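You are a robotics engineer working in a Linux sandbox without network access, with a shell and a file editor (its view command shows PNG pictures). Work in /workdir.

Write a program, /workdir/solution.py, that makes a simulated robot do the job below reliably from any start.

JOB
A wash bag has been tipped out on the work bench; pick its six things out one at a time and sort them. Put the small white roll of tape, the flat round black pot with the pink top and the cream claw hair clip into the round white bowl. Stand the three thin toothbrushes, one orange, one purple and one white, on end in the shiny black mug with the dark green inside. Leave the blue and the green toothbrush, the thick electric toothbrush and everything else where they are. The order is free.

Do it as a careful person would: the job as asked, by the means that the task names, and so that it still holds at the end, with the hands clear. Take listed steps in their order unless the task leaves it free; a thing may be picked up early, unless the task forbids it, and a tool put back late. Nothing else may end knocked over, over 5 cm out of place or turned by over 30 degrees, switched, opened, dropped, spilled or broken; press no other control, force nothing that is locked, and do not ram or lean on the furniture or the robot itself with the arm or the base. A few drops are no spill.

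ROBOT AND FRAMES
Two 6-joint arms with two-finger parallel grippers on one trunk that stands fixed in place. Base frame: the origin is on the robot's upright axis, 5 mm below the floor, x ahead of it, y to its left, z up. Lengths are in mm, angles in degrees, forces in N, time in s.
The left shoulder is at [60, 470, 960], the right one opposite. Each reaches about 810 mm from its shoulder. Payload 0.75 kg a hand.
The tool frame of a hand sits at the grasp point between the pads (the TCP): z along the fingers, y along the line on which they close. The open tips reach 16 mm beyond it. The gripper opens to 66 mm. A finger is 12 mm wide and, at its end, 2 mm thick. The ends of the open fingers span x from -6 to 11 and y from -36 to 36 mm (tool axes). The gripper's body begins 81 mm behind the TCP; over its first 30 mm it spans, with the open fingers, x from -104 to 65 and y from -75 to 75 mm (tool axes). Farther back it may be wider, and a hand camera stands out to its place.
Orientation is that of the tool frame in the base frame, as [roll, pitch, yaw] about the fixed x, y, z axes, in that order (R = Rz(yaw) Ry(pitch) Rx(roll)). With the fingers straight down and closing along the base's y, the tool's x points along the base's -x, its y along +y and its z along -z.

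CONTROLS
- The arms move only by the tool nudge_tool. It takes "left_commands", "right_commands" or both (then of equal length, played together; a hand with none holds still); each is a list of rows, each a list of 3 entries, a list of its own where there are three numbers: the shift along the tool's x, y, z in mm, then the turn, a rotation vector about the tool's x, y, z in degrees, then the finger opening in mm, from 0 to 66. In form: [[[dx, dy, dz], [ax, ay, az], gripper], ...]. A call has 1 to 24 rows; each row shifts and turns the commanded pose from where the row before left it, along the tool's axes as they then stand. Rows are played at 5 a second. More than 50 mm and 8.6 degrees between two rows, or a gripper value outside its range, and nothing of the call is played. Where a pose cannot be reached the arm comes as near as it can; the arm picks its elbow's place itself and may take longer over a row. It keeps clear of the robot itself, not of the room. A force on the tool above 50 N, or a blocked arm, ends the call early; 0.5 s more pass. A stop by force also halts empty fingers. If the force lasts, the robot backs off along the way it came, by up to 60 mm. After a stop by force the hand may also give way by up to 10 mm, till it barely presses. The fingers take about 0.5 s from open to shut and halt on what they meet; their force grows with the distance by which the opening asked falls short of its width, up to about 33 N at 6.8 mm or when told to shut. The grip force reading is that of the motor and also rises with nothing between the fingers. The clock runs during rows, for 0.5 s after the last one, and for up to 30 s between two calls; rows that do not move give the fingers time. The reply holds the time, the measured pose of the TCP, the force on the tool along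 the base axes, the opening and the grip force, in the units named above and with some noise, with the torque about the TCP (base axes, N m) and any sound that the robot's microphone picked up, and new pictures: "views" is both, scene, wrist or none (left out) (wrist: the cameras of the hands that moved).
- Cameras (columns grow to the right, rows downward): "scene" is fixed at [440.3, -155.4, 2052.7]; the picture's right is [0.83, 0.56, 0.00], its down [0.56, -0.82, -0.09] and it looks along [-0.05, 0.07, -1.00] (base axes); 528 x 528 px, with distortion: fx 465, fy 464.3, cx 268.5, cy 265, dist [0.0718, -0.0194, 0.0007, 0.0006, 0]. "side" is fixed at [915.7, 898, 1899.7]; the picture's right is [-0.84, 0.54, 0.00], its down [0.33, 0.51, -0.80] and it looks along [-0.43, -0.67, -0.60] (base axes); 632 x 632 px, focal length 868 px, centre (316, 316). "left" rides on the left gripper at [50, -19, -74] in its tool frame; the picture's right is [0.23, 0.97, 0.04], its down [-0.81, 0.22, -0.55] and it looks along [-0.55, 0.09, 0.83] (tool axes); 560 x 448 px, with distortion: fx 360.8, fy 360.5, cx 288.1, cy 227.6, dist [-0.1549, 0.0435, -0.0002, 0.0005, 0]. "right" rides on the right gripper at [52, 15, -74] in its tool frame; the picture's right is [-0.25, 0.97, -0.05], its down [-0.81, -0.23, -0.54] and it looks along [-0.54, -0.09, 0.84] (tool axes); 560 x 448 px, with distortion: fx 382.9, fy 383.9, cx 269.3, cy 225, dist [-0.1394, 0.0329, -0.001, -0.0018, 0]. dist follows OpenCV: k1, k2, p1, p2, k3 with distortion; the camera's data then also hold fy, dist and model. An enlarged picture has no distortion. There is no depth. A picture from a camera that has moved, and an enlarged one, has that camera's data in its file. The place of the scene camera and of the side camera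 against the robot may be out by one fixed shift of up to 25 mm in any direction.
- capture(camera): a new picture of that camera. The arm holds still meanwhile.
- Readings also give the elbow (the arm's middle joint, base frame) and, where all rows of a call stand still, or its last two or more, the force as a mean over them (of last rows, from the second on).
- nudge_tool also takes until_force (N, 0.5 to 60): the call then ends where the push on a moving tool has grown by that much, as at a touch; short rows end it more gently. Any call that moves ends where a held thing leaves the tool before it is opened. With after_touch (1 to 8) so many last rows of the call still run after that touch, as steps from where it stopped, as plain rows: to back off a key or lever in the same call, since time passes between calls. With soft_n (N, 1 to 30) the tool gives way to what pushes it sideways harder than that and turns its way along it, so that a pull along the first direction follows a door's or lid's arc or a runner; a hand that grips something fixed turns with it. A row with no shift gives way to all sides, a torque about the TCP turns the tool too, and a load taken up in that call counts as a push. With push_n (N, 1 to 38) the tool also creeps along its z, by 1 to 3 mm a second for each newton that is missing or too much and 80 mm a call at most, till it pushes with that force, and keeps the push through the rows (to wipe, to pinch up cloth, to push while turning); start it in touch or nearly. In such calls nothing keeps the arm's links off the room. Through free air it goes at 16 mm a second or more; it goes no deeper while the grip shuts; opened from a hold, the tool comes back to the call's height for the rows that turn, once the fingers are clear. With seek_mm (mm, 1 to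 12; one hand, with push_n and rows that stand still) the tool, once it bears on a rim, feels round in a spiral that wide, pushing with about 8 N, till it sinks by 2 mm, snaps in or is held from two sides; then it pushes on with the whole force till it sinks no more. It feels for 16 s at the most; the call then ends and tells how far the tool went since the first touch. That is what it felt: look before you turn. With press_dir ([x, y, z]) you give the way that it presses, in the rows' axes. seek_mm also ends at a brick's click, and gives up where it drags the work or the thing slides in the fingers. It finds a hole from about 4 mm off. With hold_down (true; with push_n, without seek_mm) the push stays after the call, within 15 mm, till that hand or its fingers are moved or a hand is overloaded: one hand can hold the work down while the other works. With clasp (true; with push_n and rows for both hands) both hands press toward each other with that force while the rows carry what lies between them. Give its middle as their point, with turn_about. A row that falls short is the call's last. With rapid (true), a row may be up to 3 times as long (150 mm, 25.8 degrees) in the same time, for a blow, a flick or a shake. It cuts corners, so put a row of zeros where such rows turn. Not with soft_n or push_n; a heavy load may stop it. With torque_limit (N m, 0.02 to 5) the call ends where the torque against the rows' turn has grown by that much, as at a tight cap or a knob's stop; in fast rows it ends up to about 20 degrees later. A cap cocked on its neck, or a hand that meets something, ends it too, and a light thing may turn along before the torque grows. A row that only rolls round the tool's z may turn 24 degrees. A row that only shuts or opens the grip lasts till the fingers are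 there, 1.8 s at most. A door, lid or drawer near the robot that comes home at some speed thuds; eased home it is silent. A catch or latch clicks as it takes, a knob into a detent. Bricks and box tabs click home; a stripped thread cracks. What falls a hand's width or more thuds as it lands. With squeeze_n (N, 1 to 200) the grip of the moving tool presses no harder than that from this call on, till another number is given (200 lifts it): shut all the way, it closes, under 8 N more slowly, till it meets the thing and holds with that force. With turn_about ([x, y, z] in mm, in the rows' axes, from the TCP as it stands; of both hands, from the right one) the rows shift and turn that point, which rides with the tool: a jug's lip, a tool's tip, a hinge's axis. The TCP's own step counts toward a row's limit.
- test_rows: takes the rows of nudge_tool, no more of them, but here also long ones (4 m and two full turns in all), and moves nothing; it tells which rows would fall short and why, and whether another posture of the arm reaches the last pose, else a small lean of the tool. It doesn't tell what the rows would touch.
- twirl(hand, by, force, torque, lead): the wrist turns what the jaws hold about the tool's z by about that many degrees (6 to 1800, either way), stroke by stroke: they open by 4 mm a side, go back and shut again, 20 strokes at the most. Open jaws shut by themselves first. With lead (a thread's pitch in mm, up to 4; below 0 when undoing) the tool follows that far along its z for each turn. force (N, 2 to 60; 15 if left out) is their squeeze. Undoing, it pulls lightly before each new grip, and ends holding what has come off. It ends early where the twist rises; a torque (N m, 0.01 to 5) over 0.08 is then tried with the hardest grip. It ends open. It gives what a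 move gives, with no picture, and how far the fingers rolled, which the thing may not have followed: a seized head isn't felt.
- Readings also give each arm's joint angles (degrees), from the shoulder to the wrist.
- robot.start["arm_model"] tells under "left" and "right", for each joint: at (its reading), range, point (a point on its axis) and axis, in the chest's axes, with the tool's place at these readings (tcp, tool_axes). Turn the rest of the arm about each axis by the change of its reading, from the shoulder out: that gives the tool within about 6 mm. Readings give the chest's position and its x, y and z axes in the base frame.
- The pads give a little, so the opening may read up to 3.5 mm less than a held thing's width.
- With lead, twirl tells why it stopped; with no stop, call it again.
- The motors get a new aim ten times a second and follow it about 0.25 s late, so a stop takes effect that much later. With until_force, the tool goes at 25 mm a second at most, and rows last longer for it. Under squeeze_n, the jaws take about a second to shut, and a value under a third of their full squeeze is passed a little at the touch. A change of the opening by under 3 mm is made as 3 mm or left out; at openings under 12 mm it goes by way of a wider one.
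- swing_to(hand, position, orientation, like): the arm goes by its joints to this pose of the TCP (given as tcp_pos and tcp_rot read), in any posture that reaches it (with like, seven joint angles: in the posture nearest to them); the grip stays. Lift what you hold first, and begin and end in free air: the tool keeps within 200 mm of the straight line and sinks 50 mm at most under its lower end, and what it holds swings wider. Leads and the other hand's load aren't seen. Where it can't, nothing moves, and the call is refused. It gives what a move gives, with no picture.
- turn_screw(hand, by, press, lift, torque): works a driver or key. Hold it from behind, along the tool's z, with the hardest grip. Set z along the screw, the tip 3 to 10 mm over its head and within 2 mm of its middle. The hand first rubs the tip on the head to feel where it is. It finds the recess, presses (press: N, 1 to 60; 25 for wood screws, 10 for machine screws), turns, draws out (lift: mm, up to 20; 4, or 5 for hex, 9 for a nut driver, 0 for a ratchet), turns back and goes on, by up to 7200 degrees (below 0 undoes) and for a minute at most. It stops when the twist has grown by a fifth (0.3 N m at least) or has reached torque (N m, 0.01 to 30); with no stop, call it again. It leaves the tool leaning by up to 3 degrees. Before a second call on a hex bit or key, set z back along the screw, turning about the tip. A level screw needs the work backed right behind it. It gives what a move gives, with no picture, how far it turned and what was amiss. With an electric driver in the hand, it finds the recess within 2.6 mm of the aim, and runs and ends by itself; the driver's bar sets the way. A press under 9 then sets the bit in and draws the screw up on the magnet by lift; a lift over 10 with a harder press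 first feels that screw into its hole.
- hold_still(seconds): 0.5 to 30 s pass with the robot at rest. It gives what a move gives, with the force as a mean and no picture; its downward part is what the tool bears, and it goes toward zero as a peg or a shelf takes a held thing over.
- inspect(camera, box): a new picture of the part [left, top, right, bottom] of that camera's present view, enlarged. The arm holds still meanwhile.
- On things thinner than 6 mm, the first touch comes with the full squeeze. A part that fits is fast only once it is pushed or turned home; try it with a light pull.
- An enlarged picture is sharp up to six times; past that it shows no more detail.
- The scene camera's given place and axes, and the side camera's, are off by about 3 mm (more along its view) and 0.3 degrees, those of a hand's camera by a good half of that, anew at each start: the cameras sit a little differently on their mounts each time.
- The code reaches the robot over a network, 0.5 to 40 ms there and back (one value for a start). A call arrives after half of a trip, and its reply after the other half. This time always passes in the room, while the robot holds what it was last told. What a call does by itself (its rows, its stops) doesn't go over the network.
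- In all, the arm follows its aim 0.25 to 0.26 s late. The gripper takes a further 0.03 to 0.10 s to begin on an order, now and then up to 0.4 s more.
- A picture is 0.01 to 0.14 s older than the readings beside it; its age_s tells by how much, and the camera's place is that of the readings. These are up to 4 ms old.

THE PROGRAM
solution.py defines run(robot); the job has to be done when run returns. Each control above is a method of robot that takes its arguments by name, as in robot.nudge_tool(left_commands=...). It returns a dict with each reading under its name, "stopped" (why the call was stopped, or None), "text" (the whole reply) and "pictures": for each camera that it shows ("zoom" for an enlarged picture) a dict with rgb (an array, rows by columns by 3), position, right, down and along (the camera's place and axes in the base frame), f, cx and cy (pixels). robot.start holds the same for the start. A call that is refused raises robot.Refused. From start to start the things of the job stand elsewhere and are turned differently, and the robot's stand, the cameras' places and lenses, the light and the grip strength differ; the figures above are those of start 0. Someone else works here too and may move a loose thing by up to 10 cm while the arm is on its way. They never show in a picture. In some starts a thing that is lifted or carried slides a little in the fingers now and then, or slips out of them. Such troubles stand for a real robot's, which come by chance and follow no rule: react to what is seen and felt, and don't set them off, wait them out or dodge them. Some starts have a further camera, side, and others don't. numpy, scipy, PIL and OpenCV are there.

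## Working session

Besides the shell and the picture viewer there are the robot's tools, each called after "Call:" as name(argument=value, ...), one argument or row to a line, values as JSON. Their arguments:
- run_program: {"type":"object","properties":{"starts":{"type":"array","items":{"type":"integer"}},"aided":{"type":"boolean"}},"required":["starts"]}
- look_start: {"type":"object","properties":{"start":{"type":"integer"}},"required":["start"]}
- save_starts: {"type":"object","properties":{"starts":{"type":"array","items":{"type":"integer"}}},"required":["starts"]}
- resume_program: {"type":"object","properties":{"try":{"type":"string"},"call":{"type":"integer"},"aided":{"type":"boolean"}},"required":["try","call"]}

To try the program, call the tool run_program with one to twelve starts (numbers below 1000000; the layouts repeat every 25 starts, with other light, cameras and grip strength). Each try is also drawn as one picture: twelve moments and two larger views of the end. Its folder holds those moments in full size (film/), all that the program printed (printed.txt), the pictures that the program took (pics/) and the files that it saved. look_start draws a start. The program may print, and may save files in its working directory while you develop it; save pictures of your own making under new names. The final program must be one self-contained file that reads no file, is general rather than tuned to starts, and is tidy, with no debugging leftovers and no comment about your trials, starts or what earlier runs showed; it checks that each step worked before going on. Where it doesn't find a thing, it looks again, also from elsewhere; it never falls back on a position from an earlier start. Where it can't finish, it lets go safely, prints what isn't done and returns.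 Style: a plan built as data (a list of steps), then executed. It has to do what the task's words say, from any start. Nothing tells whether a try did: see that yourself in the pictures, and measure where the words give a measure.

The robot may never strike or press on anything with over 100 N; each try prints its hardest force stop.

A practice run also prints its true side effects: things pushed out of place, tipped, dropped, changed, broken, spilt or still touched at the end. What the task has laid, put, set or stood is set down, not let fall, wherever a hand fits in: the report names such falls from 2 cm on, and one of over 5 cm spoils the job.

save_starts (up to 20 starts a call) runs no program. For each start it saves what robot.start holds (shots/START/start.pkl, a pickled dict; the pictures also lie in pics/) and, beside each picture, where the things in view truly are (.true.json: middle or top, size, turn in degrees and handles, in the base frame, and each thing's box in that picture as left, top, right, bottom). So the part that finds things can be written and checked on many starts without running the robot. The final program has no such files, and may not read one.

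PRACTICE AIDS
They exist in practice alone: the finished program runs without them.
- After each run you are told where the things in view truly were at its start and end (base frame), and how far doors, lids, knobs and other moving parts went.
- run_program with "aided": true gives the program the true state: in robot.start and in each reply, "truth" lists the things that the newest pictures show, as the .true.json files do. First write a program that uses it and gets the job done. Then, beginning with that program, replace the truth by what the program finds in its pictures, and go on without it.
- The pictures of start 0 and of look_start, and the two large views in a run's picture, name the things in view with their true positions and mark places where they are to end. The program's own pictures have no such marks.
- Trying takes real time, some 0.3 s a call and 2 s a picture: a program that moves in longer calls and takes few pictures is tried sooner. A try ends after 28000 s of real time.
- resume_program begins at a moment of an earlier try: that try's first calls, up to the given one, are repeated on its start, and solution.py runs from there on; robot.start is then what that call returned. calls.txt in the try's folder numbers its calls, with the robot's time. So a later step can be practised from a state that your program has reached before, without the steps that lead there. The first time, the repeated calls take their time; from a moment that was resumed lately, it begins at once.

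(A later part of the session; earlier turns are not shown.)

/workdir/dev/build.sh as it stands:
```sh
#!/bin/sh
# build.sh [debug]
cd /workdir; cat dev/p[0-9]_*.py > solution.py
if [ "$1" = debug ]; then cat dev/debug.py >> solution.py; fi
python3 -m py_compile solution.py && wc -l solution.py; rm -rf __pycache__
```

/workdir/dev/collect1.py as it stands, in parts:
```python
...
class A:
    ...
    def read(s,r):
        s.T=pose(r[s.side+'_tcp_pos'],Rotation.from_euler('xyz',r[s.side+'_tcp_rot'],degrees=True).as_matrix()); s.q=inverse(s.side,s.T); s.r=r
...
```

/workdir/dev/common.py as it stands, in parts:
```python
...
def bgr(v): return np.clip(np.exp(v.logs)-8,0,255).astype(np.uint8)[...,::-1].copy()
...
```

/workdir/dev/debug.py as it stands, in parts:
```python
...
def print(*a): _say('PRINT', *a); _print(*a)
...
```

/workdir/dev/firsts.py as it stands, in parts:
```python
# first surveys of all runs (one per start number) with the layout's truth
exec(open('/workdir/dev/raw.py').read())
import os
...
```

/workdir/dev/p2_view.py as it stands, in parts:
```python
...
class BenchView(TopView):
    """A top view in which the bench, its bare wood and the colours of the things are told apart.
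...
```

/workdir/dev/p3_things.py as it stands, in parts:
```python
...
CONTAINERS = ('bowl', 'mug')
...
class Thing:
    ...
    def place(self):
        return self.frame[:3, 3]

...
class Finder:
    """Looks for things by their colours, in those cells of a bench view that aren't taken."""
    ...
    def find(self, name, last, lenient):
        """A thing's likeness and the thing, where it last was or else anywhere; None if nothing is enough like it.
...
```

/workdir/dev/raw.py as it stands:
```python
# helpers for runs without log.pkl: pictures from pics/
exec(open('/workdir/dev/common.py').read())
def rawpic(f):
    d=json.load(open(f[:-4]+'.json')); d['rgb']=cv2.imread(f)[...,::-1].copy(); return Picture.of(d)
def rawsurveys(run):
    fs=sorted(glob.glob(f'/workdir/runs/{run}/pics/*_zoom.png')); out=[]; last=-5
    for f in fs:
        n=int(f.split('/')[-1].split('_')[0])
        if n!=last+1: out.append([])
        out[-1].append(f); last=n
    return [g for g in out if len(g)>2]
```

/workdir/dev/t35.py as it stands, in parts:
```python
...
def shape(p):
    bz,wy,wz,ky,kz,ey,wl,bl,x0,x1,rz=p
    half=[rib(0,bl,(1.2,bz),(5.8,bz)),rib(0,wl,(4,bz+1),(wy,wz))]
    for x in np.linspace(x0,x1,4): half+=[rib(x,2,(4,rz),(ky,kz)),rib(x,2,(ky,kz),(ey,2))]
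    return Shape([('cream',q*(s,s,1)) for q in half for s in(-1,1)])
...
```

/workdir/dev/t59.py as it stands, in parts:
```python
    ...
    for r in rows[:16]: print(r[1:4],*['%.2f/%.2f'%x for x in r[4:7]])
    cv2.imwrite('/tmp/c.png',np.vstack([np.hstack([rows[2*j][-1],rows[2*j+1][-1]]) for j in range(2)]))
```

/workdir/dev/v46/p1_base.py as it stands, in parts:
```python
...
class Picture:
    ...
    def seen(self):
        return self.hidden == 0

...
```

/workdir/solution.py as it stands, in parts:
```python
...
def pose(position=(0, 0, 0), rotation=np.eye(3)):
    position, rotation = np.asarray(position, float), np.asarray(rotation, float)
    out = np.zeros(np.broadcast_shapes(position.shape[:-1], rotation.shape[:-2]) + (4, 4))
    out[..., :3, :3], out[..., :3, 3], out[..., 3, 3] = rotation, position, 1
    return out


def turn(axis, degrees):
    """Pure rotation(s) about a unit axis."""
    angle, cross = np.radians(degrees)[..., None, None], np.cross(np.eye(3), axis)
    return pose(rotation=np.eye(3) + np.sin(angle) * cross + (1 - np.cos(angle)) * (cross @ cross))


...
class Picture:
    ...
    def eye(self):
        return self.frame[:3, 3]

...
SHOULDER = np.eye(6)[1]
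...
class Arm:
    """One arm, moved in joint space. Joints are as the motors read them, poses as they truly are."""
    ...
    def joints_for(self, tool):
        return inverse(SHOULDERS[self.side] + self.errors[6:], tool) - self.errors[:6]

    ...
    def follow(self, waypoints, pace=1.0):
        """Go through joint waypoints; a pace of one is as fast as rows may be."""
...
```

Call:
run_program(
  starts=[700,703,706,709,712,715,721,724],
)

```text
start 700: the program ran to its end; ended at 459 s after 346 calls; force stops 0; side effects: none; picture: runs/039_start700/film.png
truly, at the start (base frame, mm): tape roll middle [522.0, -63.0, 920.0], turned 80.0 degrees; washing bowl middle [537.0, 234.0, 941.0], turned -5.0 degrees; gel pot middle [418.0, -39.0, 920.0], turned 81.0 degrees; hair clip middle [477.0, -240.0, 930.0], turned 162.0 degrees; toothbrush middle [566.0, -97.0, 919.0], turned 82.0 degrees; tooth mug middle [502.0, -413.0, 964.0], turned -167.0 degrees; toothbrush middle [595.0, -116.0, 919.0], turned -95.0 degrees; toothbrush middle [486.0, -78.0, 919.0], turned 84.0 degrees; cleaning cloth middle [521.0, 527.0, 914.0], its own corners [[613.0, 449.0, 914.0], [599.0, 614.0, 914.0], [434.0, 603.0, 914.0], [448.0, 438.0, 915.0]], 100% lying open; fifth hair clip jaw middle [483.0, -228.0, 930.0], turned to -0.0 degrees (shut 0.0, open 45.0); saline bottle cap middle [649.0, -193.0, 1014.0], turned -41.0 degrees; folded glasses middle [584.0, 710.0, 933.0], turned -105.0 degrees; saline bottle middle [649.0, -193.0, 965.0], turned -41.0 degrees
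truly, at the end (base frame, mm): tape roll middle [545.0, 255.0, 924.0], turned -179.0 degrees; washing bowl middle [540.0, 237.0, 941.0], turned -5.0 degrees; gel pot middle [540.0, 215.0, 933.0], turned 72.0 degrees; hair clip middle [539.0, 255.0, 952.0], turned -180.0 degrees; toothbrush middle [525.0, -398.0, 1001.0], turned -7.0 degrees; tooth mug middle [502.0, -413.0, 964.0], turned -167.0 degrees; toothbrush middle [483.0, -424.0, 997.0], turned -133.0 degrees; toothbrush middle [525.0, -419.0, 996.0], turned 2.0 degrees; second monday morning lid middle [345.0, -813.0, 933.0], turned to -0.0 degrees (shut 0.0, open 115.0); cleaning cloth middle [521.0, 527.0, 914.0], its own corners [[613.0, 449.0, 914.0], [599.0, 614.0, 914.0], [434.0, 603.0, 914.0], [448.0, 438.0, 915.0]], 100% lying open; second tuesday morning lid middle [344.0, -841.0, 933.0], turned to -0.0 degrees (shut 0.0, open 115.0); second wednesday morning lid middle [343.0, -869.0, 933.0], turned to -0.0 degrees (shut 0.0, open 115.0); second thursday morning lid middle [343.0, -897.0, 933.0], turned to -0.0 degrees (shut 0.0, open 115.0); folded glasses middle [584.0, 710.0, 933.0], turned -105.0 degrees; morning pill organiser middle [346.0, -897.0, 921.0], turned -91.0 degrees; second friday morning lid middle [342.0, -925.0, 933.0], turned to -0.0 degrees (shut 0.0, open 115.0)
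truly, parts that move: fifth hair clip jaw turns from 0 (shut) to 45 (open) degrees: -0 at the start, -0 to -0 on the way, -0 at the end; second monday morning lid turns from 0 (shut) to 115 (open) degrees: -0 at the start, -0 to -0 on the way, -0 at the end; second tuesday morning lid turns from 0 (shut) to 115 (open) degrees: -0 at the start, -0 to -0 on the way, -0 at the end; pill crusher lever turns from -75 (shut) to 0 (open) degrees: -75 at the start, -75 to -75 on the way, -75 at the end; tablet drawer slides from 0 (shut) to 348 (open) mm: 0 at the start, 0 to 0 on the way, 0 at the end; battery tester slider slides from 0 (shut) to 15 (open) mm: -0 at the start, -0 to -0 on the way, -0 at the end; dental drawer slides from 0 (shut) to 348 (open) mm: 0 at the start, 0 to 0 on the way, 0 at the end; second wednesday morning lid turns from 0 (shut) to 115 (open) degrees: -0 at the start, -0 to -0 on the way, -0 at the end

start 703: the program ran to its end; ended at 394 s after 284 calls; force stops 0; side effects: none; picture: runs/039_start703/film.png
truly, at the start (base frame, mm): tape roll middle [497.0, -129.0, 913.0], turned 87.0 degrees; washing bowl middle [507.0, 187.0, 928.0], turned 87.0 degrees; gel pot middle [377.0, -69.0, 905.0], turned 162.0 degrees; hair clip middle [382.0, -295.0, 916.0], turned 91.0 degrees; toothbrush middle [552.0, -282.0, 903.0], turned 92.0 degrees; tooth mug middle [475.0, -426.0, 947.0], turned -29.0 degrees; toothbrush middle [517.0, -162.0, 903.0], turned 84.0 degrees; toothbrush middle [470.0, -157.0, 903.0], turned 82.0 degrees; fifth hair clip jaw middle [398.0, -297.0, 916.0], turned to -0.0 degrees (shut 0.0, open 45.0); cleaning cloth middle [483.0, 448.0, 898.0], its own corners [[576.0, 376.0, 898.0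], [556.0, 536.0, 898.0], [395.0, 519.0, 898.0], [415.0, 358.0, 899.0]], 100% lying open; folded glasses middle [538.0, 630.0, 916.0], turned -103.0 degrees; battery tester slider middle [636.0, -169.0, 925.0], slid to -0.0 (shut 0.0, open 14.0)
truly, at the end (base frame, mm): tape roll middle [486.0, 169.0, 908.0], turned -51.0 degrees; washing bowl middle [506.0, 185.0, 928.0], turned 87.0 degrees; gel pot middle [528.0, 186.0, 917.0], turned -120.0 degrees; hair clip middle [485.0, 190.0, 937.0], turned -86.0 degrees; toothbrush middle [501.0, -428.0, 983.0], turned -40.0 degrees; tooth mug middle [475.0, -427.0, 947.0], turned -29.0 degrees; toothbrush middle [491.0, -438.0, 981.0], turned -41.0 degrees; toothbrush middle [478.0, -451.0, 983.0], turned -120.0 degrees; cleaning cloth middle [483.0, 448.0, 898.0], its own corners [[576.0, 376.0, 898.0], [556.0, 536.0, 898.0], [395.0, 519.0, 898.0], [415.0, 358.0, 899.0]], 100% lying open; folded glasses middle [538.0, 630.0, 916.0], turned -103.0 degrees; tablet middle [589.0, -663.0, 902.0], turned -109.0 degrees; tablet middle [600.0, -631.0, 902.0], turned -109.0 degrees; tablet middle [611.0, -598.0, 902.0], turned -109.0 degrees
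truly, parts that move: fifth hair clip jaw turns from 0 (shut) to 45 (open) degrees: -0 at the start, -0 to 3.1 on the way, -0 at the end; battery tester slider slides from 0 (shut) to 14 (open) mm: -0 at the start, -0 to -0 on the way, -0 at the end; pill crusher lever turns from -75 (shut) to 0 (open) degrees: -75 at the start, -75 to -75 on the way, -75 at the end; second monday morning lid turns from 0 (shut) to 115 (open) degrees: -0 at the start, -0 to -0 on the way, -0 at the end; second tuesday morning lid turns from 0 (shut) to 115 (open) degrees: -0 at the start, -0 to -0 on the way, -0 at the end; second wednesday morning lid turns from 0 (shut) to 115 (open) degrees: -0 at the start, -0 to -0 on the way, -0 at the end; nebuliser power switch turns from -11 (shut) to 11 (open) degrees: -11 at the start, -11 to -11 on the way, -11 at the end
stopped in row 6 (right hand): the held thing left the tool; the commanded pose is now the measured one

start 706: the program ran to its end; ended at 369 s after 281 calls; force stops 0; side effects: none; picture: runs/039_start706/film.png
truly, at the start (base frame, mm): tape roll middle [425.0, -84.0, 851.0], turned 91.0 degrees; washing bowl middle [428.0, 214.0, 866.0], turned -51.0 degrees; gel pot middle [362.0, 43.0, 844.0], turned -15.0 degrees; hair clip middle [307.0, -147.0, 855.0], turned 10.0 degrees; toothbrush middle [505.0, -139.0, 842.0], turned -87.0 degrees; tooth mug middle [371.0, -348.0, 883.0], turned 91.0 degrees; toothbrush middle [454.0, -110.0, 842.0], turned 98.0 degrees; toothbrush middle [409.0, -103.0, 842.0], turned 88.0 degrees; fifth hair clip jaw middle [307.0, -162.0, 855.0], turned to -0.0 degrees (shut 0.0, open 45.0); saline bottle cap middle [585.0, -215.0, 933.0], turned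 -82.0 degrees; saline bottle middle [585.0, -215.0, 886.0], turned -82.0 degrees; pill crusher lever middle [634.0, -361.0, 928.0], turned to -75.0 degrees (shut -75.0, open 0.0); rechargeable battery middle [596.0, 52.0, 846.0], turned -76.0 degrees; rechargeable battery middle [625.0, 60.0, 846.0], turned -76.0 degrees; pill crusher middle [641.0, -397.0, 855.0], turned 11.0 degrees; dental drawer middle [448.0, 23.0, 706.0], slid to 0.0 (shut 0.0, open 320.0)
truly, at the end (base frame, mm): tape roll middle [413.0, 232.0, 847.0], turned -89.0 degrees; washing bowl middle [428.0, 213.0, 866.0], turned -52.0 degrees; gel pot middle [431.0, 192.0, 856.0], turned -19.0 degrees; hair clip middle [425.0, 231.0, 875.0], turned -180.0 degrees; toothbrush middle [347.0, -354.0, 919.0], turned -162.0 degrees; tooth mug middle [371.0, -348.0, 883.0], turned 91.0 degrees; toothbrush middle [376.0, -327.0, 916.0], turned 108.0 degrees; toothbrush middle [354.0, -332.0, 916.0], turned 166.0 degrees; cleaning cloth middle [375.0, 456.0, 837.0], its own corners [[467.0, 394.0, 837.0], [437.0, 543.0, 837.0], [287.0, 517.0, 837.0], [317.0, 367.0, 838.0]], 100% lying open; second monday morning lid middle [350.0, -790.0, 854.0], turned to -0.0 degrees (shut 0.0, open 115.0); second tuesday morning lid middle [352.0, -816.0, 854.0], turned to -0.0 degrees (shut 0.0, open 115.0); tablet middle [523.0, -549.0, 841.0], turned -63.0 degrees; second wednesday morning lid middle [355.0, -842.0, 854.0], turned to -0.0 degrees (shut 0.0, open 115.0); tablet middle [536.0, -575.0, 841.0], turned -63.0 degrees; water jug middle [542.0, 383.0, 898.0], turned 48.0 degrees; tablet middle [549.0, -601.0, 841.0], turned -63.0 degrees
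truly, parts that move: fifth hair clip jaw turns from 0 (shut) to 45 (open) degrees: -0 at the start, -0 to -0 on the way, -0 at the end; pill crusher lever turns from -75 (shut) to 0 (open) degrees: -75 at the start, -75 to -75 on the way, -75 at the end; dental drawer slides from 0 (shut) to 320 (open) mm: 0 at the start, 0 to 0 on the way, 0 at the end; second monday morning lid turns from 0 (shut) to 115 (open) degrees: -0 at the start, -0 to -0 on the way, -0 at the end; second tuesday morning lid turns from 0 (shut) to 115 (open) degrees: -0 at the start, -0 to -0 on the way, -0 at the end; second wednesday morning lid turns from 0 (shut) to 115 (open) degrees: -0 at the start, -0 to -0 on the way, -0 at the end; battery tester slider slides from 0 (shut) to 14 (open) mm: -0 at the start, -0 to -0 on the way, -0 at the end
the clip is no longer where it was

start 709: the program ran to its end; ended at 458 s after 291 calls; force stops 0; side effects: hair clip on the floor; hair clip was let fall 4 cm into its place; picture: runs/039_start709/film.png
truly, at the start (base frame, mm): tape roll middle [460.0, -78.0, 918.0], turned 69.0 degrees; washing bowl middle [398.0, 143.0, 939.0], turned 148.0 degrees; gel pot middle [368.0, -44.0, 915.0], turned 11.0 degrees; hair clip middle [339.0, -123.0, 927.0], turned 162.0 degrees; toothbrush middle [516.0, -108.0, 913.0], turned 84.0 degrees; tooth mug middle [420.0, -441.0, 957.0], turned 44.0 degrees; toothbrush middle [483.0, -121.0, 913.0], turned 87.0 degrees; toothbrush middle [443.0, -132.0, 913.0], turned 98.0 degrees; fifth hair clip jaw middle [346.0, -108.0, 926.0], turned to -0.0 degrees (shut 0.0, open 45.0); cleaning cloth middle [433.0, 490.0, 908.0], its own corners [[530.0, 419.0, 908.0],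 [504.0, 581.0, 908.0], [341.0, 558.0, 908.0], [367.0, 396.0, 908.0]], 100% lying open; folded glasses middle [482.0, 675.0, 926.0], turned -101.0 degrees; pill crusher lever middle [623.0, -385.0, 1005.0], turned to -75.0 degrees (shut -75.0, open 0.0); battery tester slider middle [631.0, -174.0, 935.0], slid to -0.0 (shut 0.0, open 15.0)
truly, at the end (base frame, mm): tape roll middle [386.0, 165.0, 918.0], turned -139.0 degrees; washing bowl middle [398.0, 143.0, 939.0], turned 148.0 degrees; gel pot middle [402.0, 160.0, 936.0], turned 156.0 degrees; hair clip middle [375.0, 79.0, 27.0], turned 62.0 degrees; toothbrush middle [398.0, -437.0, 995.0], turned 122.0 degrees; tooth mug middle [424.0, -443.0, 957.0], turned 45.0 degrees; toothbrush middle [410.0, -420.0, 994.0], turned 81.0 degrees; toothbrush middle [431.0, -422.0, 991.0], turned 91.0 degrees; cleaning cloth middle [433.0, 490.0, 908.0], its own corners [[530.0, 419.0, 908.0], [504.0, 581.0, 908.0], [341.0, 558.0, 908.0], [367.0, 396.0, 908.0]], 100% lying open; folded glasses middle [482.0, 675.0, 926.0], turned -101.0 degrees; second monday morning lid middle [358.0, -850.0, 926.0], turned to -0.0 degrees (shut 0.0, open 115.0); second tuesday morning lid middle [359.0, -878.0, 926.0], turned to -0.0 degrees (shut 0.0, open 115.0); pill crusher lever middle [623.0, -385.0, 1005.0], turned to -75.0 degrees (shut -75.0, open 0.0); second wednesday morning lid middle [360.0, -906.0, 926.0], turned to -0.0 degrees (shut 0.0, open 115.0); tablet middle [613.0, -613.0, 912.0], turned -125.0 degrees; pill crusher middle [602.0, -419.0, 927.0], turned -32.0 degrees
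truly, parts that move: fifth hair clip jaw turns from 0 (shut) to 45 (open) degrees: -0 at the start, -0 to -0 on the way, -0 at the end; pill crusher lever turns from -75 (shut) to 0 (open) degrees: -75 at the start, -75 to -75 on the way, -75 at the end; battery tester slider slides from 0 (shut) to 15 (open) mm: -0 at the start, -0 to -0 on the way, -0 at the end; second monday morning lid turns from 0 (shut) to 115 (open) degrees: -0 at the start, -0 to -0 on the way, -0 at the end; second tuesday morning lid turns from 0 (shut) to 115 (open) degrees: -0 at the start, -0 to -0 on the way, -0 at the end; second wednesday morning lid turns from 0 (shut) to 115 (open) degrees: -0 at the start, -0 to -0 on the way, -0 at the end
stopped in row 6 (left hand): the held thing left the tool; the commanded pose is now the measured one
the clip is not in sight
the clip is not in sight
the clip is not in sight
the clip is not in sight
not done: the clip is not in the bowl

start 712: the program ran to its end; ended at 288 s after 230 calls; force stops 0; side effects: none; picture: runs/039_start712/film.png
truly, at the start (base frame, mm): tape roll middle [493.0, 156.0, 920.0], turned 101.0 degrees; washing bowl middle [423.0, 366.0, 937.0], turned 83.0 degrees; gel pot middle [408.0, 163.0, 912.0], turned -179.0 degrees; hair clip middle [403.0, 57.0, 924.0], turned 77.0 degrees; toothbrush middle [509.0, 135.0, 910.0], turned 96.0 degrees; tooth mug middle [526.0, -80.0, 955.0], turned 89.0 degrees; toothbrush middle [477.0, 132.0, 910.0], turned 96.0 degrees; toothbrush middle [448.0, 129.0, 910.0], turned 96.0 degrees; second monday morning lid middle [450.0, -613.0, 924.0], turned to -0.0 degrees (shut 0.0, open 115.0); second tuesday morning lid middle [455.0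, -640.0, 924.0], turned to -0.0 degrees (shut 0.0, open 115.0); fifth hair clip jaw middle [419.0, 52.0, 924.0], turned to -0.0 degrees (shut 0.0, open 45.0); second wednesday morning lid middle [460.0, -668.0, 924.0], turned to -0.0 degrees (shut 0.0, open 115.0); second thursday morning lid middle [465.0, -696.0, 924.0], turned to -0.0 degrees (shut 0.0, open 115.0); morning pill organiser middle [468.0, -696.0, 912.0], turned -80.0 degrees; second friday morning lid middle [470.0, -724.0, 924.0], turned to -0.0 degrees (shut 0.0, open 115.0); second saturday morning lid middle [475.0, -752.0, 924.0], turned to -0.0 degrees (shut 0.0, open 115.0)
truly, at the end (base frame, mm): tape roll middle [421.0, 405.0, 915.0], turned 133.0 degrees; washing bowl middle [419.0, 378.0, 937.0], turned 85.0 degrees; gel pot middle [406.0, 359.0, 925.0], turned -66.0 degrees; hair clip middle [423.0, 343.0, 956.0], turned -2.0 degrees; toothbrush middle [505.0, -104.0, 997.0], turned -93.0 degrees; tooth mug middle [526.0, -80.0, 955.0], turned 89.0 degrees; toothbrush middle [544.0, -91.0, 988.0], turned -48.0 degrees; toothbrush middle [527.0, -110.0, 997.0], turned -78.0 degrees; second monday morning lid middle [450.0, -613.0, 924.0], turned to -0.0 degrees (shut 0.0, open 115.0); cleaning cloth middle [349.0, 734.0, 905.0], its own corners [[455.0, 677.0, 905.0], [408.0, 835.0, 905.0], [248.0, 791.0, 905.0], [295.0, 632.0, 906.0]], 100% lying open; second tuesday morning lid middle [455.0, -640.0, 924.0], turned to -0.0 degrees (shut 0.0, open 115.0); second wednesday morning lid middle [460.0, -668.0, 924.0], turned to -0.0 degrees (shut 0.0, open 115.0); second thursday morning lid middle [465.0, -696.0, 924.0], turned to -0.0 degrees (shut 0.0, open 115.0); fifth hair clip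 jaw middle [420.0, 328.0, 950.0], turned to -0.0 degrees (shut 0.0, open 45.0); morning pill organiser middle [468.0, -696.0, 912.0], turned -80.0 degrees; second friday morning lid middle [470.0, -724.0, 924.0], turned to -0.0 degrees (shut 0.0, open 115.0)
truly, parts that move: second monday morning lid turns from 0 (shut) to 115 (open) degrees: -0 at the start, -0 to -0 on the way, -0 at the end; second tuesday morning lid turns from 0 (shut) to 115 (open) degrees: -0 at the start, -0 to -0 on the way, -0 at the end; fifth hair clip jaw turns from 0 (shut) to 45 (open) degrees: -0 at the start, -0 to -0 on the way, -0 at the end; second wednesday morning lid turns from 0 (shut) to 115 (open) degrees: -0 at the start, -0 to -0 on the way, -0 at the end; second thursday morning lid turns from 0 (shut) to 115 (open) degrees: -0 at the start, -0 to -0 on the way, -0 at the end; second friday morning lid turns from 0 (shut) to 115 (open) degrees: -0 at the start, -0 to -0 on the way, -0 at the end; second saturday morning lid turns from 0 (shut) to 115 (open) degrees: -0 at the start, -0 to -0 on the way, -0 at the end; pill crusher lever turns from -75 (shut) to 0 (open) degrees: -75 at the start, -75 to -75 on the way, -75 at the end

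start 715: the program ran to its end; ended at 300 s after 241 calls; force stops 0; side effects: none; picture: runs/039_start715/film.png
truly, at the start (base frame, mm): tape roll middle [451.0, -16.0, 925.0], turned 102.0 degrees; washing bowl middle [447.0, 196.0, 942.0], turned 78.0 degrees; gel pot middle [389.0, -3.0, 918.0], turned 177.0 degrees; hair clip middle [364.0, -90.0, 930.0], turned 86.0 degrees; toothbrush middle [496.0, -48.0, 915.0], turned 92.0 degrees; tooth mug middle [485.0, -249.0, 960.0], turned 86.0 degrees; toothbrush middle [457.0, -47.0, 915.0], turned 85.0 degrees; toothbrush middle [422.0, -46.0, 915.0], turned 84.0 degrees; fifth hair clip jaw middle [380.0, -93.0, 929.0], turned to -0.0 degrees (shut 0.0, open 45.0); cleaning cloth middle [432.0, 575.0, 911.0], its own corners [[526.0, 500.0, 911.0], [508.0, 664.0, 911.0], [343.0, 648.0, 911.0], [362.0, 484.0, 911.0]], 100% lying open; comb middle [584.0, 325.0, 910.0], turned -86.0 degrees; folded glasses middle [490.0, 759.0, 929.0], turned -104.0 degrees; water jug middle [675.0, 513.0, 970.0], turned 31.0 degrees
truly, at the end (base frame, mm): tape roll middle [423.0, 198.0, 921.0], turned -44.0 degrees; washing bowl middle [449.0, 197.0, 942.0], turned 78.0 degrees; gel pot middle [467.0, 182.0, 931.0], turned 150.0 degrees; hair clip middle [436.0, 213.0, 951.0], turned -122.0 degrees; toothbrush middle [505.0, -234.0, 996.0], turned 1.0 degrees; tooth mug middle [486.0, -249.0, 960.0], turned 86.0 degrees; toothbrush middle [512.0, -251.0, 998.0], turned -20.0 degrees; toothbrush middle [502.0, -262.0, 994.0], turned -19.0 degrees; second monday morning lid middle [298.0, -772.0, 928.0], turned to -0.0 degrees (shut 0.0, open 115.0); cleaning cloth middle [432.0, 575.0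, 911.0], its own corners [[526.0, 500.0, 911.0], [508.0, 664.0, 911.0], [343.0, 648.0, 911.0], [362.0, 484.0, 911.0]], 100% lying open; second tuesday morning lid middle [298.0, -799.0, 928.0], turned to -0.0 degrees (shut 0.0, open 115.0); second wednesday morning lid middle [298.0, -826.0, 928.0], turned to -0.0 degrees (shut 0.0, open 115.0); second thursday morning lid middle [298.0, -854.0, 928.0], turned to -0.0 degrees (shut 0.0, open 115.0); morning pill organiser middle [301.0, -854.0, 917.0], turned -90.0 degrees; folded glasses middle [490.0, 759.0, 929.0], turned -104.0 degrees; tablet middle [547.0, -536.0, 915.0], turned -110.0 degrees
truly, parts that move: fifth hair clip jaw turns from 0 (shut) to 45 (open) degrees: -0 at the start, -0 to 2.1 on the way, -0 at the end; second monday morning lid turns from 0 (shut) to 115 (open) degrees: -0 at the start, -0 to -0 on the way, -0 at the end; second tuesday morning lid turns from 0 (shut) to 115 (open) degrees: -0 at the start, -0 to -0 on the way, -0 at the end; second wednesday morning lid turns from 0 (shut) to 115 (open) degrees: -0 at the start, -0 to -0 on the way, -0 at the end; second thursday morning lid turns from 0 (shut) to 115 (open) degrees: -0 at the start, -0 to -0 on the way, -0 at the end; pill crusher lever turns from -75 (shut) to 0 (open) degrees: -75 at the start, -75 to -75 on the way, -75 at the end; battery tester slider slides from 0 (shut) to 15 (open) mm: -0 at the start, -0 to -0 on the way, -0 at the end

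start 721: the program ran to its end; ended at 369 s after 246 calls; force stops 0; side effects: tooth mug was pushed out of place; picture: runs/039_start721/film.png
truly, at the start (base frame, mm): tape roll middle [465.0, -34.0, 912.0], turned 92.0 degrees; washing bowl middle [383.0, 155.0, 927.0], turned -82.0 degrees; gel pot middle [333.0, -34.0, 904.0], turned 19.0 degrees; hair clip middle [366.0, -210.0, 915.0], turned 146.0 degrees; toothbrush middle [513.0, -64.0, 902.0], turned 88.0 degrees; tooth mug middle [521.0, -298.0, 946.0], turned 80.0 degrees; toothbrush middle [479.0, -52.0, 902.0], turned 88.0 degrees; toothbrush middle [443.0, -66.0, 902.0], turned 94.0 degrees; fifth hair clip jaw middle [377.0, -199.0, 915.0], turned to -0.0 degrees (shut 0.0, open 45.0); cleaning cloth middle [403.0, 538.0, 897.0], its own corners [[502.0, 474.0, 897.0], [469.0, 632.0, 897.0], [310.0, 602.0, 897.0], [343.0, 443.0, 898.0]], 100% lying open; folded glasses middle [443.0, 723.0, 915.0], turned -98.0 degrees; comb middle [575.0, 339.0, 896.0], turned -116.0 degrees; water jug middle [653.0, 559.0, 957.0], turned 85.0 degrees; scarf ring middle [596.0, 671.0, 902.0], turned 92.0 degrees; saline bottle cap middle [690.0, -240.0, 1003.0], turned -56.0 degrees; battery drawer middle [473.0, 572.0, 757.0], slid to 0.0 (shut 0.0, open 340.0)
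truly, at the end (base frame, mm): tape roll middle [360.0, 153.0, 907.0], turned -62.0 degrees; washing bowl middle [381.0, 155.0, 927.0], turned -82.0 degrees; gel pot middle [354.0, 153.0, 925.0], turned -115.0 degrees; hair clip middle [406.0, 161.0, 924.0], turned 94.0 degrees; toothbrush middle [568.0, -378.0, 976.0], turned -50.0 degrees; tooth mug middle [561.0, -357.0, 946.0], turned 84.0 degrees; toothbrush middle [536.0, -349.0, 982.0], turned 122.0 degrees; toothbrush middle [554.0, -337.0, 979.0], turned 130.0 degrees; cleaning cloth middle [403.0, 538.0, 897.0], its own corners [[502.0, 474.0, 897.0], [469.0, 632.0, 897.0], [310.0, 602.0, 897.0], [343.0, 443.0, 898.0]], 100% lying open; second monday morning lid middle [393.0, -782.0, 916.0], turned to -0.0 degrees (shut 0.0, open 115.0); second tuesday morning lid middle [396.0, -811.0, 916.0], turned to -0.0 degrees (shut 0.0, open 115.0); second wednesday morning lid middle [398.0, -839.0, 916.0], turned to -0.0 degrees (shut 0.0, open 115.0); second thursday morning lid middle [401.0, -868.0, 916.0], turned to -0.0 degrees (shut 0.0, open 115.0); tablet middle [579.0, -510.0, 901.0], turned -79.0 degrees; tablet middle [585.0, -540.0, 901.0], turned -79.0 degrees; tablet middle [591.0, -571.0, 901.0], turned -79.0 degrees
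truly, parts that move: fifth hair clip jaw turns from 0 (shut) to 45 (open) degrees: -0 at the start, -0 to -0 on the way, -0 at the end; battery drawer slides from 0 (shut) to 340 (open) mm: 0 at the start, 0 to 0 on the way, 0 at the end; second monday morning lid turns from 0 (shut) to 115 (open) degrees: -0 at the start, -0 to -0 on the way, -0 at the end; second tuesday morning lid turns from 0 (shut) to 115 (open) degrees: -0 at the start, -0 to -0 on the way, -0 at the end; second wednesday morning lid turns from 0 (shut) to 115 (open) degrees: -0 at the start, -0 to -0 on the way, -0 at the end; second thursday morning lid turns from 0 (shut) to 115 (open) degrees: -0 at the start, -0 to -0 on the way, -0 at the end; battery tester slider slides from 0 (shut) to 14 (open) mm: -0 at the start, -0 to -0 on the way, -0 at the end; pill crusher lever turns from -75 (shut) to 0 (open) degrees: -75 at the start, -75 to -75 on the way, -75 at the end

start 724: the program ran to its end; ended at 555 s after 370 calls; force stops 0; side effects: none; picture: runs/039_start724/film.png
truly, at the start (base frame, mm): tape roll middle [419.0, -141.0, 832.0], turned 91.0 degrees; washing bowl middle [455.0, 162.0, 848.0], turned -34.0 degrees; gel pot middle [331.0, -69.0, 828.0], turned -17.0 degrees; hair clip middle [345.0, -241.0, 838.0], turned -126.0 degrees; toothbrush middle [487.0, -204.0, 826.0], turned -92.0 degrees; tooth mug middle [319.0, -362.0, 867.0], turned 175.0 degrees; toothbrush middle [442.0, -175.0, 826.0], turned 81.0 degrees; toothbrush middle [398.0, -156.0, 826.0], turned 89.0 degrees; fifth hair clip jaw middle [335.0, -231.0, 837.0], turned to -0.0 degrees (shut 0.0, open 45.0); folded glasses middle [479.0, 557.0, 839.0], turned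 -105.0 degrees; cleaning cloth middle [423.0, 390.0, 822.0], its own corners [[507.0, 321.0, 822.0], [493.0, 470.0, 822.0], [343.0, 459.0, 822.0], [358.0, 309.0, 823.0]], 100% lying open; saline bottle cap middle [567.0, -253.0, 913.0], turned -65.0 degrees; pill crusher lever middle [503.0, -435.0, 911.0], turned to -75.0 degrees (shut -75.0, open 0.0); saline bottle middle [567.0, -253.0, 868.0], turned -65.0 degrees; scarf ring middle [615.0, 496.0, 826.0], turned 85.0 degrees; water jug middle [643.0, 324.0, 883.0], turned 128.0 degrees
truly, at the end (base frame, mm): tape roll middle [436.0, 143.0, 831.0], turned 101.0 degrees; washing bowl middle [448.0, 160.0, 848.0], turned -34.0 degrees; gel pot middle [449.0, 180.0, 839.0], turned 135.0 degrees; hair clip middle [468.0, 136.0, 852.0], turned -156.0 degrees; toothbrush middle [315.0, -348.0, 902.0], turned -159.0 degrees; tooth mug middle [340.0, -352.0, 867.0], turned 173.0 degrees; toothbrush middle [341.0, -372.0, 898.0], turned -112.0 degrees; toothbrush middle [320.0, -372.0, 904.0], turned -76.0 degrees; pill crusher lever middle [503.0, -435.0, 911.0], turned to -75.0 degrees (shut -75.0, open 0.0); folded glasses middle [479.0, 557.0, 839.0], turned -105.0 degrees; cleaning cloth middle [423.0, 390.0, 822.0], its own corners [[507.0, 321.0, 822.0], [493.0, 470.0, 822.0], [343.0, 459.0, 822.0], [358.0, 309.0, 823.0]], 100% lying open; tablet middle [490.0, -599.0, 826.0], turned -77.0 degrees; second monday morning lid middle [278.0, -827.0, 839.0], turned to -0.0 degrees (shut 0.0, open 115.0); tablet middle [497.0, -630.0, 826.0], turned -77.0 degrees; pill crusher middle [495.0, -470.0, 839.0], turned -13.0 degrees; tablet middle [504.0, -661.0, 826.0], turned -77.0 degrees
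truly, parts that move: fifth hair clip jaw turns from 0 (shut) to 45 (open) degrees: -0 at the start, -0 to -0 on the way, -0 at the end; pill crusher lever turns from -75 (shut) to 0 (open) degrees: -75 at the start, -75 to -75 on the way, -75 at the end; second monday morning lid turns from 0 (shut) to 115 (open) degrees: -0 at the start, -0 to -0 on the way, -0 at the end; battery tester slider slides from 0 (shut) to 13 (open) mm: -0 at the start, -0 to -0 on the way, -0 at the end; dental drawer slides from 0 (shut) to 316 (open) mm: 0 at the start, 0 to 0 on the way, 0 at the end; tablet drawer slides from 0 (shut) to 316 (open) mm: 0 at the start, 0 to 0 on the way, 0 at the end; nebuliser power switch turns from -11 (shut) to 11 (open) degrees: -11 at the start, -11 to -11 on the way, -11 at the end
the bowl is no longer where it was
the pot is no longer where it was
the mug is no longer where it was
```

```bash
cd /workdir; cat > dev/t64.py <<'E'
# t64.py RUN level: containers at each survey of a non-debug run
exec(open('/workdir/dev/raw.py').read())
run=sys.argv[1]; lv=float(sys.argv[2]); last={}; ims=[]
calls=[l.split() for l in open(f'/workdir/runs/{run}/calls.txt')]
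ends=[c[0] for i,c in enumerate(calls) if c[3]=='inspect' and calls[i-1][3]=='inspect' and (i+1==len(calls) or calls[i+1][3]!='inspect')]
for g,e in zip(rawsurveys(run),ends):
    v=BenchView([rawpic(f) for f in g],lv); o=[]
    for n in CONTAINERS:
        l,c=Finder(v,np.zeros(v.seen.shape,bool)).find(n,last.get(n),True); last[n]=c; o.append(c.place[:2].round())
    print(g[0].split('/')[-1],'call',e,*o)
    im=bgr(v)[60:460,100:950].copy(); cv2.putText(im,e,(5,30),0,1,(0,255,255),2); ims.append(cv2.resize(im,None,fx=.5,fy=.5,interpolation=cv2.INTER_AREA))
ims+=[0*ims[0]]*(-len(ims)%3)
cv2.imwrite('/tmp/c.png',np.vstack([np.hstack(ims[j:j+3]) for j in range(0,len(ims),3)]))
E
OMP_NUM_THREADS=1 python dev/t64.py 039_start721 897
```

```text
003_zoom.png call 8 [380. 159.] [ 523. -302.]
064_zoom.png call 57 [378. 159.] [ 523. -302.]
098_zoom.png call 86 [378. 159.] [ 523. -302.]
130_zoom.png call 114 [378. 159.] [ 523. -302.]
162_zoom.png call 143 [378. 159.] [ 522. -301.]
188_zoom.png call 166 [378. 159.] [ 522. -301.]
218_zoom.png call 194 [378. 159.] [ 522. -300.]
243_zoom.png call 218 [378. 159.] [ 564. -363.]
273_zoom.png call 246 [378. 159.] [ 563. -364.]
```

View /tmp/c.png

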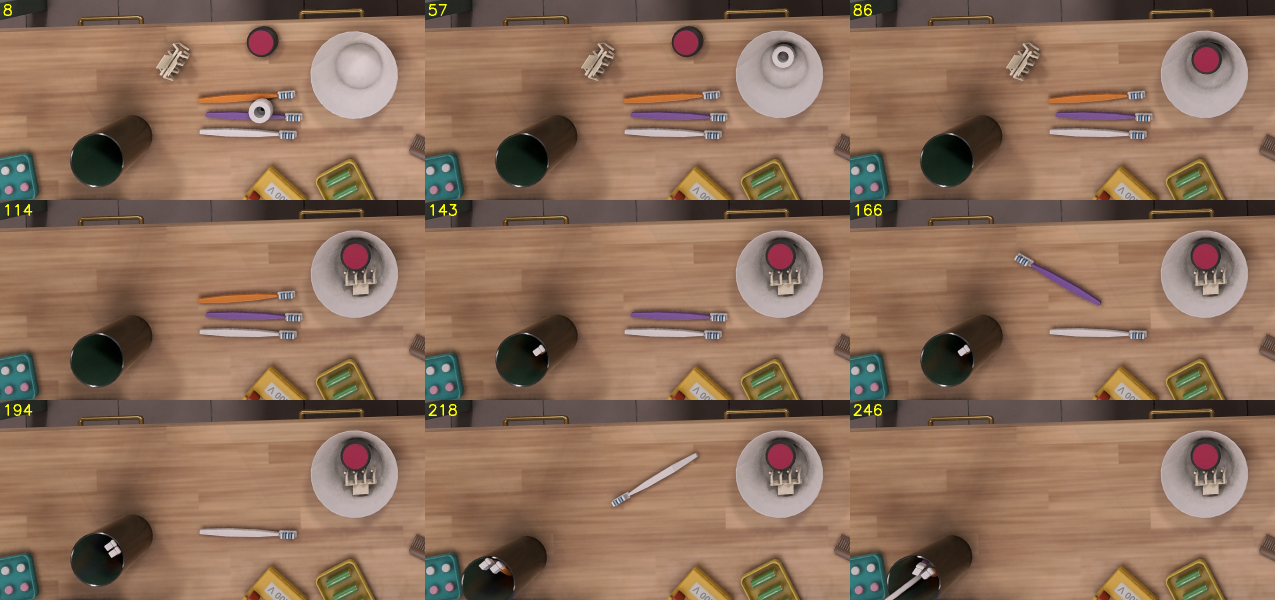

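```bash
cd /workdir && awk '{printf "%s:%s%s ", $1,$2,substr($4,1,1)}' runs/039_start721/calls.txt | cut -d' ' -f193-246; ls runs/039_start721/film; ls runs/039_start721/pics | grep png | sed -n '/^22[6-9]/,/^243/p' | tr '\n' ' '; cat > dev/probe.py <<'E'
def run(robot):
    r = robot.hold_still(seconds=0.5)
    c = robot.capture(camera='scene')
    print([t['centre'] for t in c['truth'] if t['name'] == 'tooth mug'], r['right_tcp_pos'], r['right_tcp_rot'], r['right_elbow'])
E
cp dev/probe.py solution.py
```

```text
193:290.3i 194:290.4i 195:303.5n 196:303.6c 197:304.6n 198:306.1n 199:306.9n 200:307.6n 201:308.4n 202:309.5n 203:311.4n 204:316.9n 205:320.4n 206:321.4n 207:322.3n 208:323.0n 209:323.8n 210:324.9n 211:327.3n 212:332.5n 213:332.5i 214:332.6i 215:332.6i 216:332.6i 217:332.6i 218:332.7i 219:341.6n 220:341.6c 221:342.6n 222:344.1n 223:344.8n 224:345.6n 225:346.3n 226:347.1n 227:348.2n 228:349.9n 229:355.4n 230:355.4i 231:356.2n 232:357.4n 233:358.6n 234:359.7n 235:360.8n 236:361.6n 237:362.3n 238:363.5n 239:365.6n 240:368.4n 241:368.5i 242:368.5i 243:368.5i 244:368.6i 245:368.6i 246:368.6i
00_0s.png
01_30s.png
02_63s.png
03_85s.png
04_105s.png
05_134s.png
06_153s.png
07_184s.png
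08_225s.png
09_275s.png
10_320s.png
11_369s.png
226_right.png 243_zoom.png 
```

```bash
cd /workdir && ls runs/039_start721/pics | grep png | grep '^22' | tr '\n' ' '; python - <<'E'
import cv2,numpy as np,glob
r='/workdir/runs/039_start721/'
a=cv2.imread(glob.glob(r+'pics/22*_scene.png')[0]); b=cv2.imread(r+'film/10_320s.png'); print(a.shape,b.shape)
b=cv2.resize(b,None,fx=a.shape[0]/400,fy=a.shape[0]/400); x=(b.shape[1]-a.shape[1])//2
cv2.imwrite('/tmp/c.png',np.hstack([a,b[:a.shape[0],max(x,0):x+a.shape[1]]]))
E
```

```text
220_zoom.png 221_zoom.png 222_zoom.png 223_zoom.png 225_scene.png 226_right.png (528, 528, 3) (400, 640, 3)
```

View /tmp/c.png

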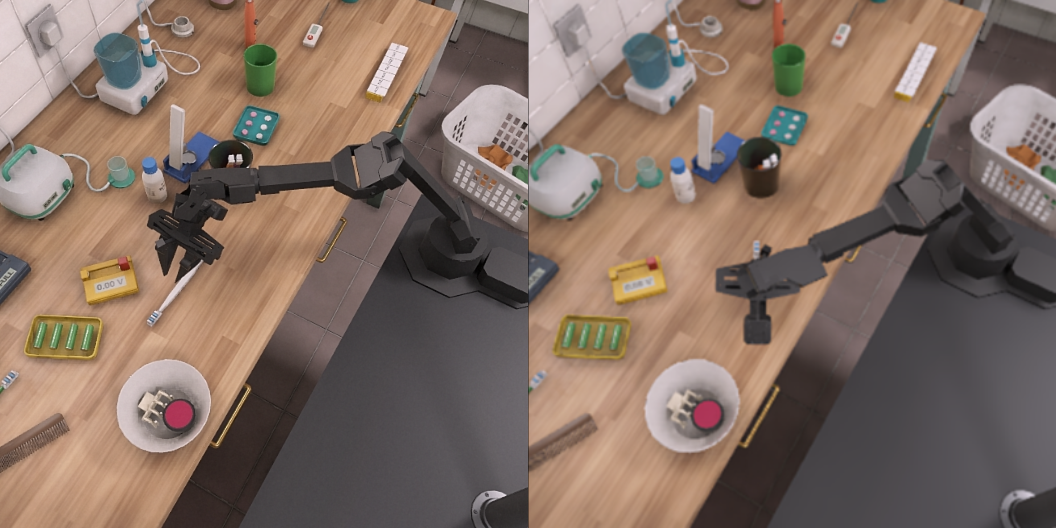

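Call:
resume_program(
  try="039_start721",
  call=218,
  aided=true,
)

```text
start 721: the program ran to its end; ended at 334 s after 2 calls; force stops 0; side effects: tooth mug was pushed out of place; picture: runs/040_start721/film.png
truly, at the start (base frame, mm): tape roll middle [465.0, -34.0, 912.0], turned 92.0 degrees; washing bowl middle [383.0, 155.0, 927.0], turned -82.0 degrees; gel pot middle [333.0, -34.0, 904.0], turned 19.0 degrees; hair clip middle [366.0, -210.0, 915.0], turned 146.0 degrees; toothbrush middle [513.0, -64.0, 902.0], turned 88.0 degrees; tooth mug middle [521.0, -298.0, 946.0], turned 80.0 degrees; toothbrush middle [479.0, -52.0, 902.0], turned 88.0 degrees; toothbrush middle [443.0, -66.0, 902.0], turned 94.0 degrees; fifth hair clip jaw middle [377.0, -199.0, 915.0], turned to -0.0 degrees (shut 0.0, open 45.0); cleaning cloth middle [403.0, 538.0, 897.0], its own corners [[502.0, 474.0, 897.0], [469.0, 632.0, 897.0], [310.0, 602.0, 897.0], [343.0, 443.0, 898.0]], 100% lying open; folded glasses middle [443.0, 723.0, 915.0], turned -98.0 degrees; comb middle [575.0, 339.0, 896.0], turned -116.0 degrees; water jug middle [653.0, 559.0, 957.0], turned 85.0 degrees; scarf ring middle [596.0, 671.0, 902.0], turned 92.0 degrees; saline bottle cap middle [690.0, -240.0, 1003.0], turned -56.0 degrees; battery drawer middle [473.0, 572.0, 757.0], slid to 0.0 (shut 0.0, open 340.0)
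truly, at the end (base frame, mm): tape roll middle [360.0, 153.0, 907.0], turned -62.0 degrees; washing bowl middle [381.0, 155.0, 927.0], turned -82.0 degrees; gel pot middle [354.0, 153.0, 925.0], turned -115.0 degrees; hair clip middle [406.0, 161.0, 924.0], turned 94.0 degrees; toothbrush middle [407.0, -99.0, 902.0], turned -60.0 degrees; tooth mug middle [562.0, -358.0, 946.0], turned 84.0 degrees; toothbrush middle [540.0, -355.0, 981.0], turned 139.0 degrees; toothbrush middle [549.0, -343.0, 978.0], turned 138.0 degrees; cleaning cloth middle [403.0, 538.0, 897.0], its own corners [[502.0, 474.0, 897.0], [469.0, 632.0, 897.0], [310.0, 602.0, 897.0], [343.0, 443.0, 898.0]], 100% lying open; folded glasses middle [443.0, 723.0, 915.0], turned -98.0 degrees; second monday morning lid middle [393.0, -782.0, 916.0], turned to -0.0 degrees (shut 0.0, open 115.0); second tuesday morning lid middle [396.0, -811.0, 916.0], turned to -0.0 degrees (shut 0.0, open 115.0); second wednesday morning lid middle [398.0, -839.0, 916.0], turned to -0.0 degrees (shut 0.0, open 115.0); second thursday morning lid middle [401.0, -868.0, 916.0], turned to -0.0 degrees (shut 0.0, open 115.0); tablet middle [579.0, -510.0, 901.0], turned -79.0 degrees; tablet middle [585.0, -540.0, 901.0], turned -79.0 degrees
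truly, parts that move: fifth hair clip jaw turns from 0 (shut) to 45 (open) degrees: -0 at the start, -0 to -0 on the way, -0 at the end; battery drawer slides from 0 (shut) to 340 (open) mm: 0 at the start, 0 to 0 on the way, 0 at the end; second monday morning lid turns from 0 (shut) to 115 (open) degrees: -0 at the start, -0 to -0 on the way, -0 at the end; second tuesday morning lid turns from 0 (shut) to 115 (open) degrees: -0 at the start, -0 to -0 on the way, -0 at the end; second wednesday morning lid turns from 0 (shut) to 115 (open) degrees: -0 at the start, -0 to -0 on the way, -0 at the end; second thursday morning lid turns from 0 (shut) to 115 (open) degrees: -0 at the start, -0 to -0 on the way, -0 at the end; battery tester slider slides from 0 (shut) to 14 (open) mm: -0 at the start, -0 to -0 on the way, -0 at the end; pill crusher lever turns from -75 (shut) to 0 (open) degrees: -75 at the start, -75 to -75 on the way, -75 at the end
[[562.0, -358.0, 946.0]] [250.6, -562.2, 1153.7] [179.3, 1.3, 155.1] [-8.1, -435.8, 1256.1]
```

```bash
cd /workdir && sh dev/build.sh >/dev/null && cat >> solution.py <<'E'


def run(robot):
    arm = Arm(robot, 'right'); arm.grip = arm.opening
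    q = arm.joints - 10 * SHOULDER
    for k in range(7):
        arm.follow([q + np.eye(6)[0] * 12 * k])
        c = robot.capture(camera='scene')
        print([(t['centre'], [v for k, v in t.items() if 'turn' in k or 'yaw' in k]) for t in c['truth'] if t['name'] == 'tooth mug'], arm.reading[:3, 3].round())
    q = arm.joints_for(pose((505, -60, 1000)) @ turn(Y, 180))
    arm.follow([q - 20 * SHOULDER, q])
    c = robot.capture(camera='scene')
    print([t['centre'] for t in c['truth'] if t['name'] == 'tooth mug'], arm.reading[:3, 3].round())
E
```

```text
(no output)
```

Call:
resume_program(
  try="039_start721",
  call=194,
  aided=true,
)

```text
start 721: the program crashed; ended at 297 s after 14 calls; force stops 0; side effects: none; picture: runs/041_start721/film.png
truly, at the start (base frame, mm): tape roll middle [465.0, -34.0, 912.0], turned 92.0 degrees; washing bowl middle [383.0, 155.0, 927.0], turned -82.0 degrees; gel pot middle [333.0, -34.0, 904.0], turned 19.0 degrees; hair clip middle [366.0, -210.0, 915.0], turned 146.0 degrees; toothbrush middle [513.0, -64.0, 902.0], turned 88.0 degrees; tooth mug middle [521.0, -298.0, 946.0], turned 80.0 degrees; toothbrush middle [479.0, -52.0, 902.0], turned 88.0 degrees; toothbrush middle [443.0, -66.0, 902.0], turned 94.0 degrees; fifth hair clip jaw middle [377.0, -199.0, 915.0], turned to -0.0 degrees (shut 0.0, open 45.0); cleaning cloth middle [403.0, 538.0, 897.0], its own corners [[502.0, 474.0, 897.0], [469.0, 632.0, 897.0], [310.0, 602.0, 897.0], [343.0, 443.0, 898.0]], 100% lying open; folded glasses middle [443.0, 723.0, 915.0], turned -98.0 degrees; comb middle [575.0, 339.0, 896.0], turned -116.0 degrees; water jug middle [653.0, 559.0, 957.0], turned 85.0 degrees; scarf ring middle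 [596.0, 671.0, 902.0], turned 92.0 degrees; saline bottle cap middle [690.0, -240.0, 1003.0], turned -56.0 degrees; battery drawer middle [473.0, 572.0, 757.0], slid to 0.0 (shut 0.0, open 340.0)
truly, at the end (base frame, mm): tape roll middle [360.0, 153.0, 907.0], turned -62.0 degrees; washing bowl middle [381.0, 155.0, 927.0], turned -82.0 degrees; gel pot middle [354.0, 153.0, 925.0], turned -115.0 degrees; hair clip middle [406.0, 161.0, 924.0], turned 94.0 degrees; toothbrush middle [513.0, -64.0, 902.0], turned 88.0 degrees; tooth mug middle [520.0, -297.0, 946.0], turned 81.0 degrees; toothbrush middle [503.0, -285.0, 979.0], turned 125.0 degrees; toothbrush middle [515.0, -277.0, 979.0], turned 126.0 degrees; cleaning cloth middle [403.0, 538.0, 897.0], its own corners [[502.0, 474.0, 897.0], [469.0, 632.0, 897.0], [310.0, 602.0, 897.0], [343.0, 443.0, 898.0]], 100% lying open; folded glasses middle [443.0, 723.0, 915.0], turned -98.0 degrees; scarf ring middle [596.0, 671.0, 902.0], turned 92.0 degrees
truly, parts that move: fifth hair clip jaw turns from 0 (shut) to 45 (open) degrees: -0 at the start, -0 to -0 on the way, -0 at the end; battery drawer slides from 0 (shut) to 340 (open) mm: 0 at the start, 0 to 0 on the way, 0 at the end; second monday morning lid turns from 0 (shut) to 115 (open) degrees: -0 at the start, -0 to -0 on the way, -0 at the end; second tuesday morning lid turns from 0 (shut) to 115 (open) degrees: -0 at the start, -0 to -0 on the way, -0 at the end; second wednesday morning lid turns from 0 (shut) to 115 (open) degrees: -0 at the start, -0 to -0 on the way, -0 at the end; second thursday morning lid turns from 0 (shut) to 115 (open) degrees: -0 at the start, -0 to -0 on the way, -0 at the end; battery tester slider slides from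 0 (shut) to 14 (open) mm: -0 at the start, -0 to -0 on the way, -0 at the end; pill crusher lever turns from -75 (shut) to 0 (open) degrees: -75 at the start, -75 to -75 on the way, -75 at the end
[([520.0, -297.0, 946.0], [81.0])] [ 219. -544. 1187.]
[([520.0, -297.0, 946.0], [81.0])] [ 230. -510. 1188.]
[([520.0, -297.0, 946.0], [81.0])] [ 234. -472. 1188.]
[([520.0, -297.0, 946.0], [81.0])] [ 230. -435. 1186.]
[([520.0, -297.0, 946.0], [81.0])] [ 220. -402. 1186.]
[([520.0, -297.0, 946.0], [81.0])] [ 200. -369. 1186.]
[([520.0, -297.0, 946.0], [81.0])] [ 175. -342. 1186.]
  r = _umath_linalg.det(a, signature=signature)
Traceback (most recent call last):
  File "solution.py", line 1577, in run
    arm.follow([q - 20 * SHOULDER, q])
    ~~~~~~~~~~^^^^^^^^^^^^^^^^^^^^^^^^
  File "solution.py", line 879, in follow
    rates = 20 * np.linalg.norm(difference(tools[1:], tools[:-1]).reshape(-1, 2, 3), axis=-1)
                                ~~~~~~~~~~^^^^^^^^^^^^^^^^^^^^^^^
  File "solution.py", line 42, in difference
    rotation = Rotation.from_matrix(new[..., :3, :3] @ np.swapaxes(old[..., :3, :3], -1, -2))
  File "scipy/spatial/transform/_rotation.pyx", line 1159, in scipy.spatial.transform._rotation.Rotation.from_matrix
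numpy.linalg.LinAlgError: SVD did not converge
```

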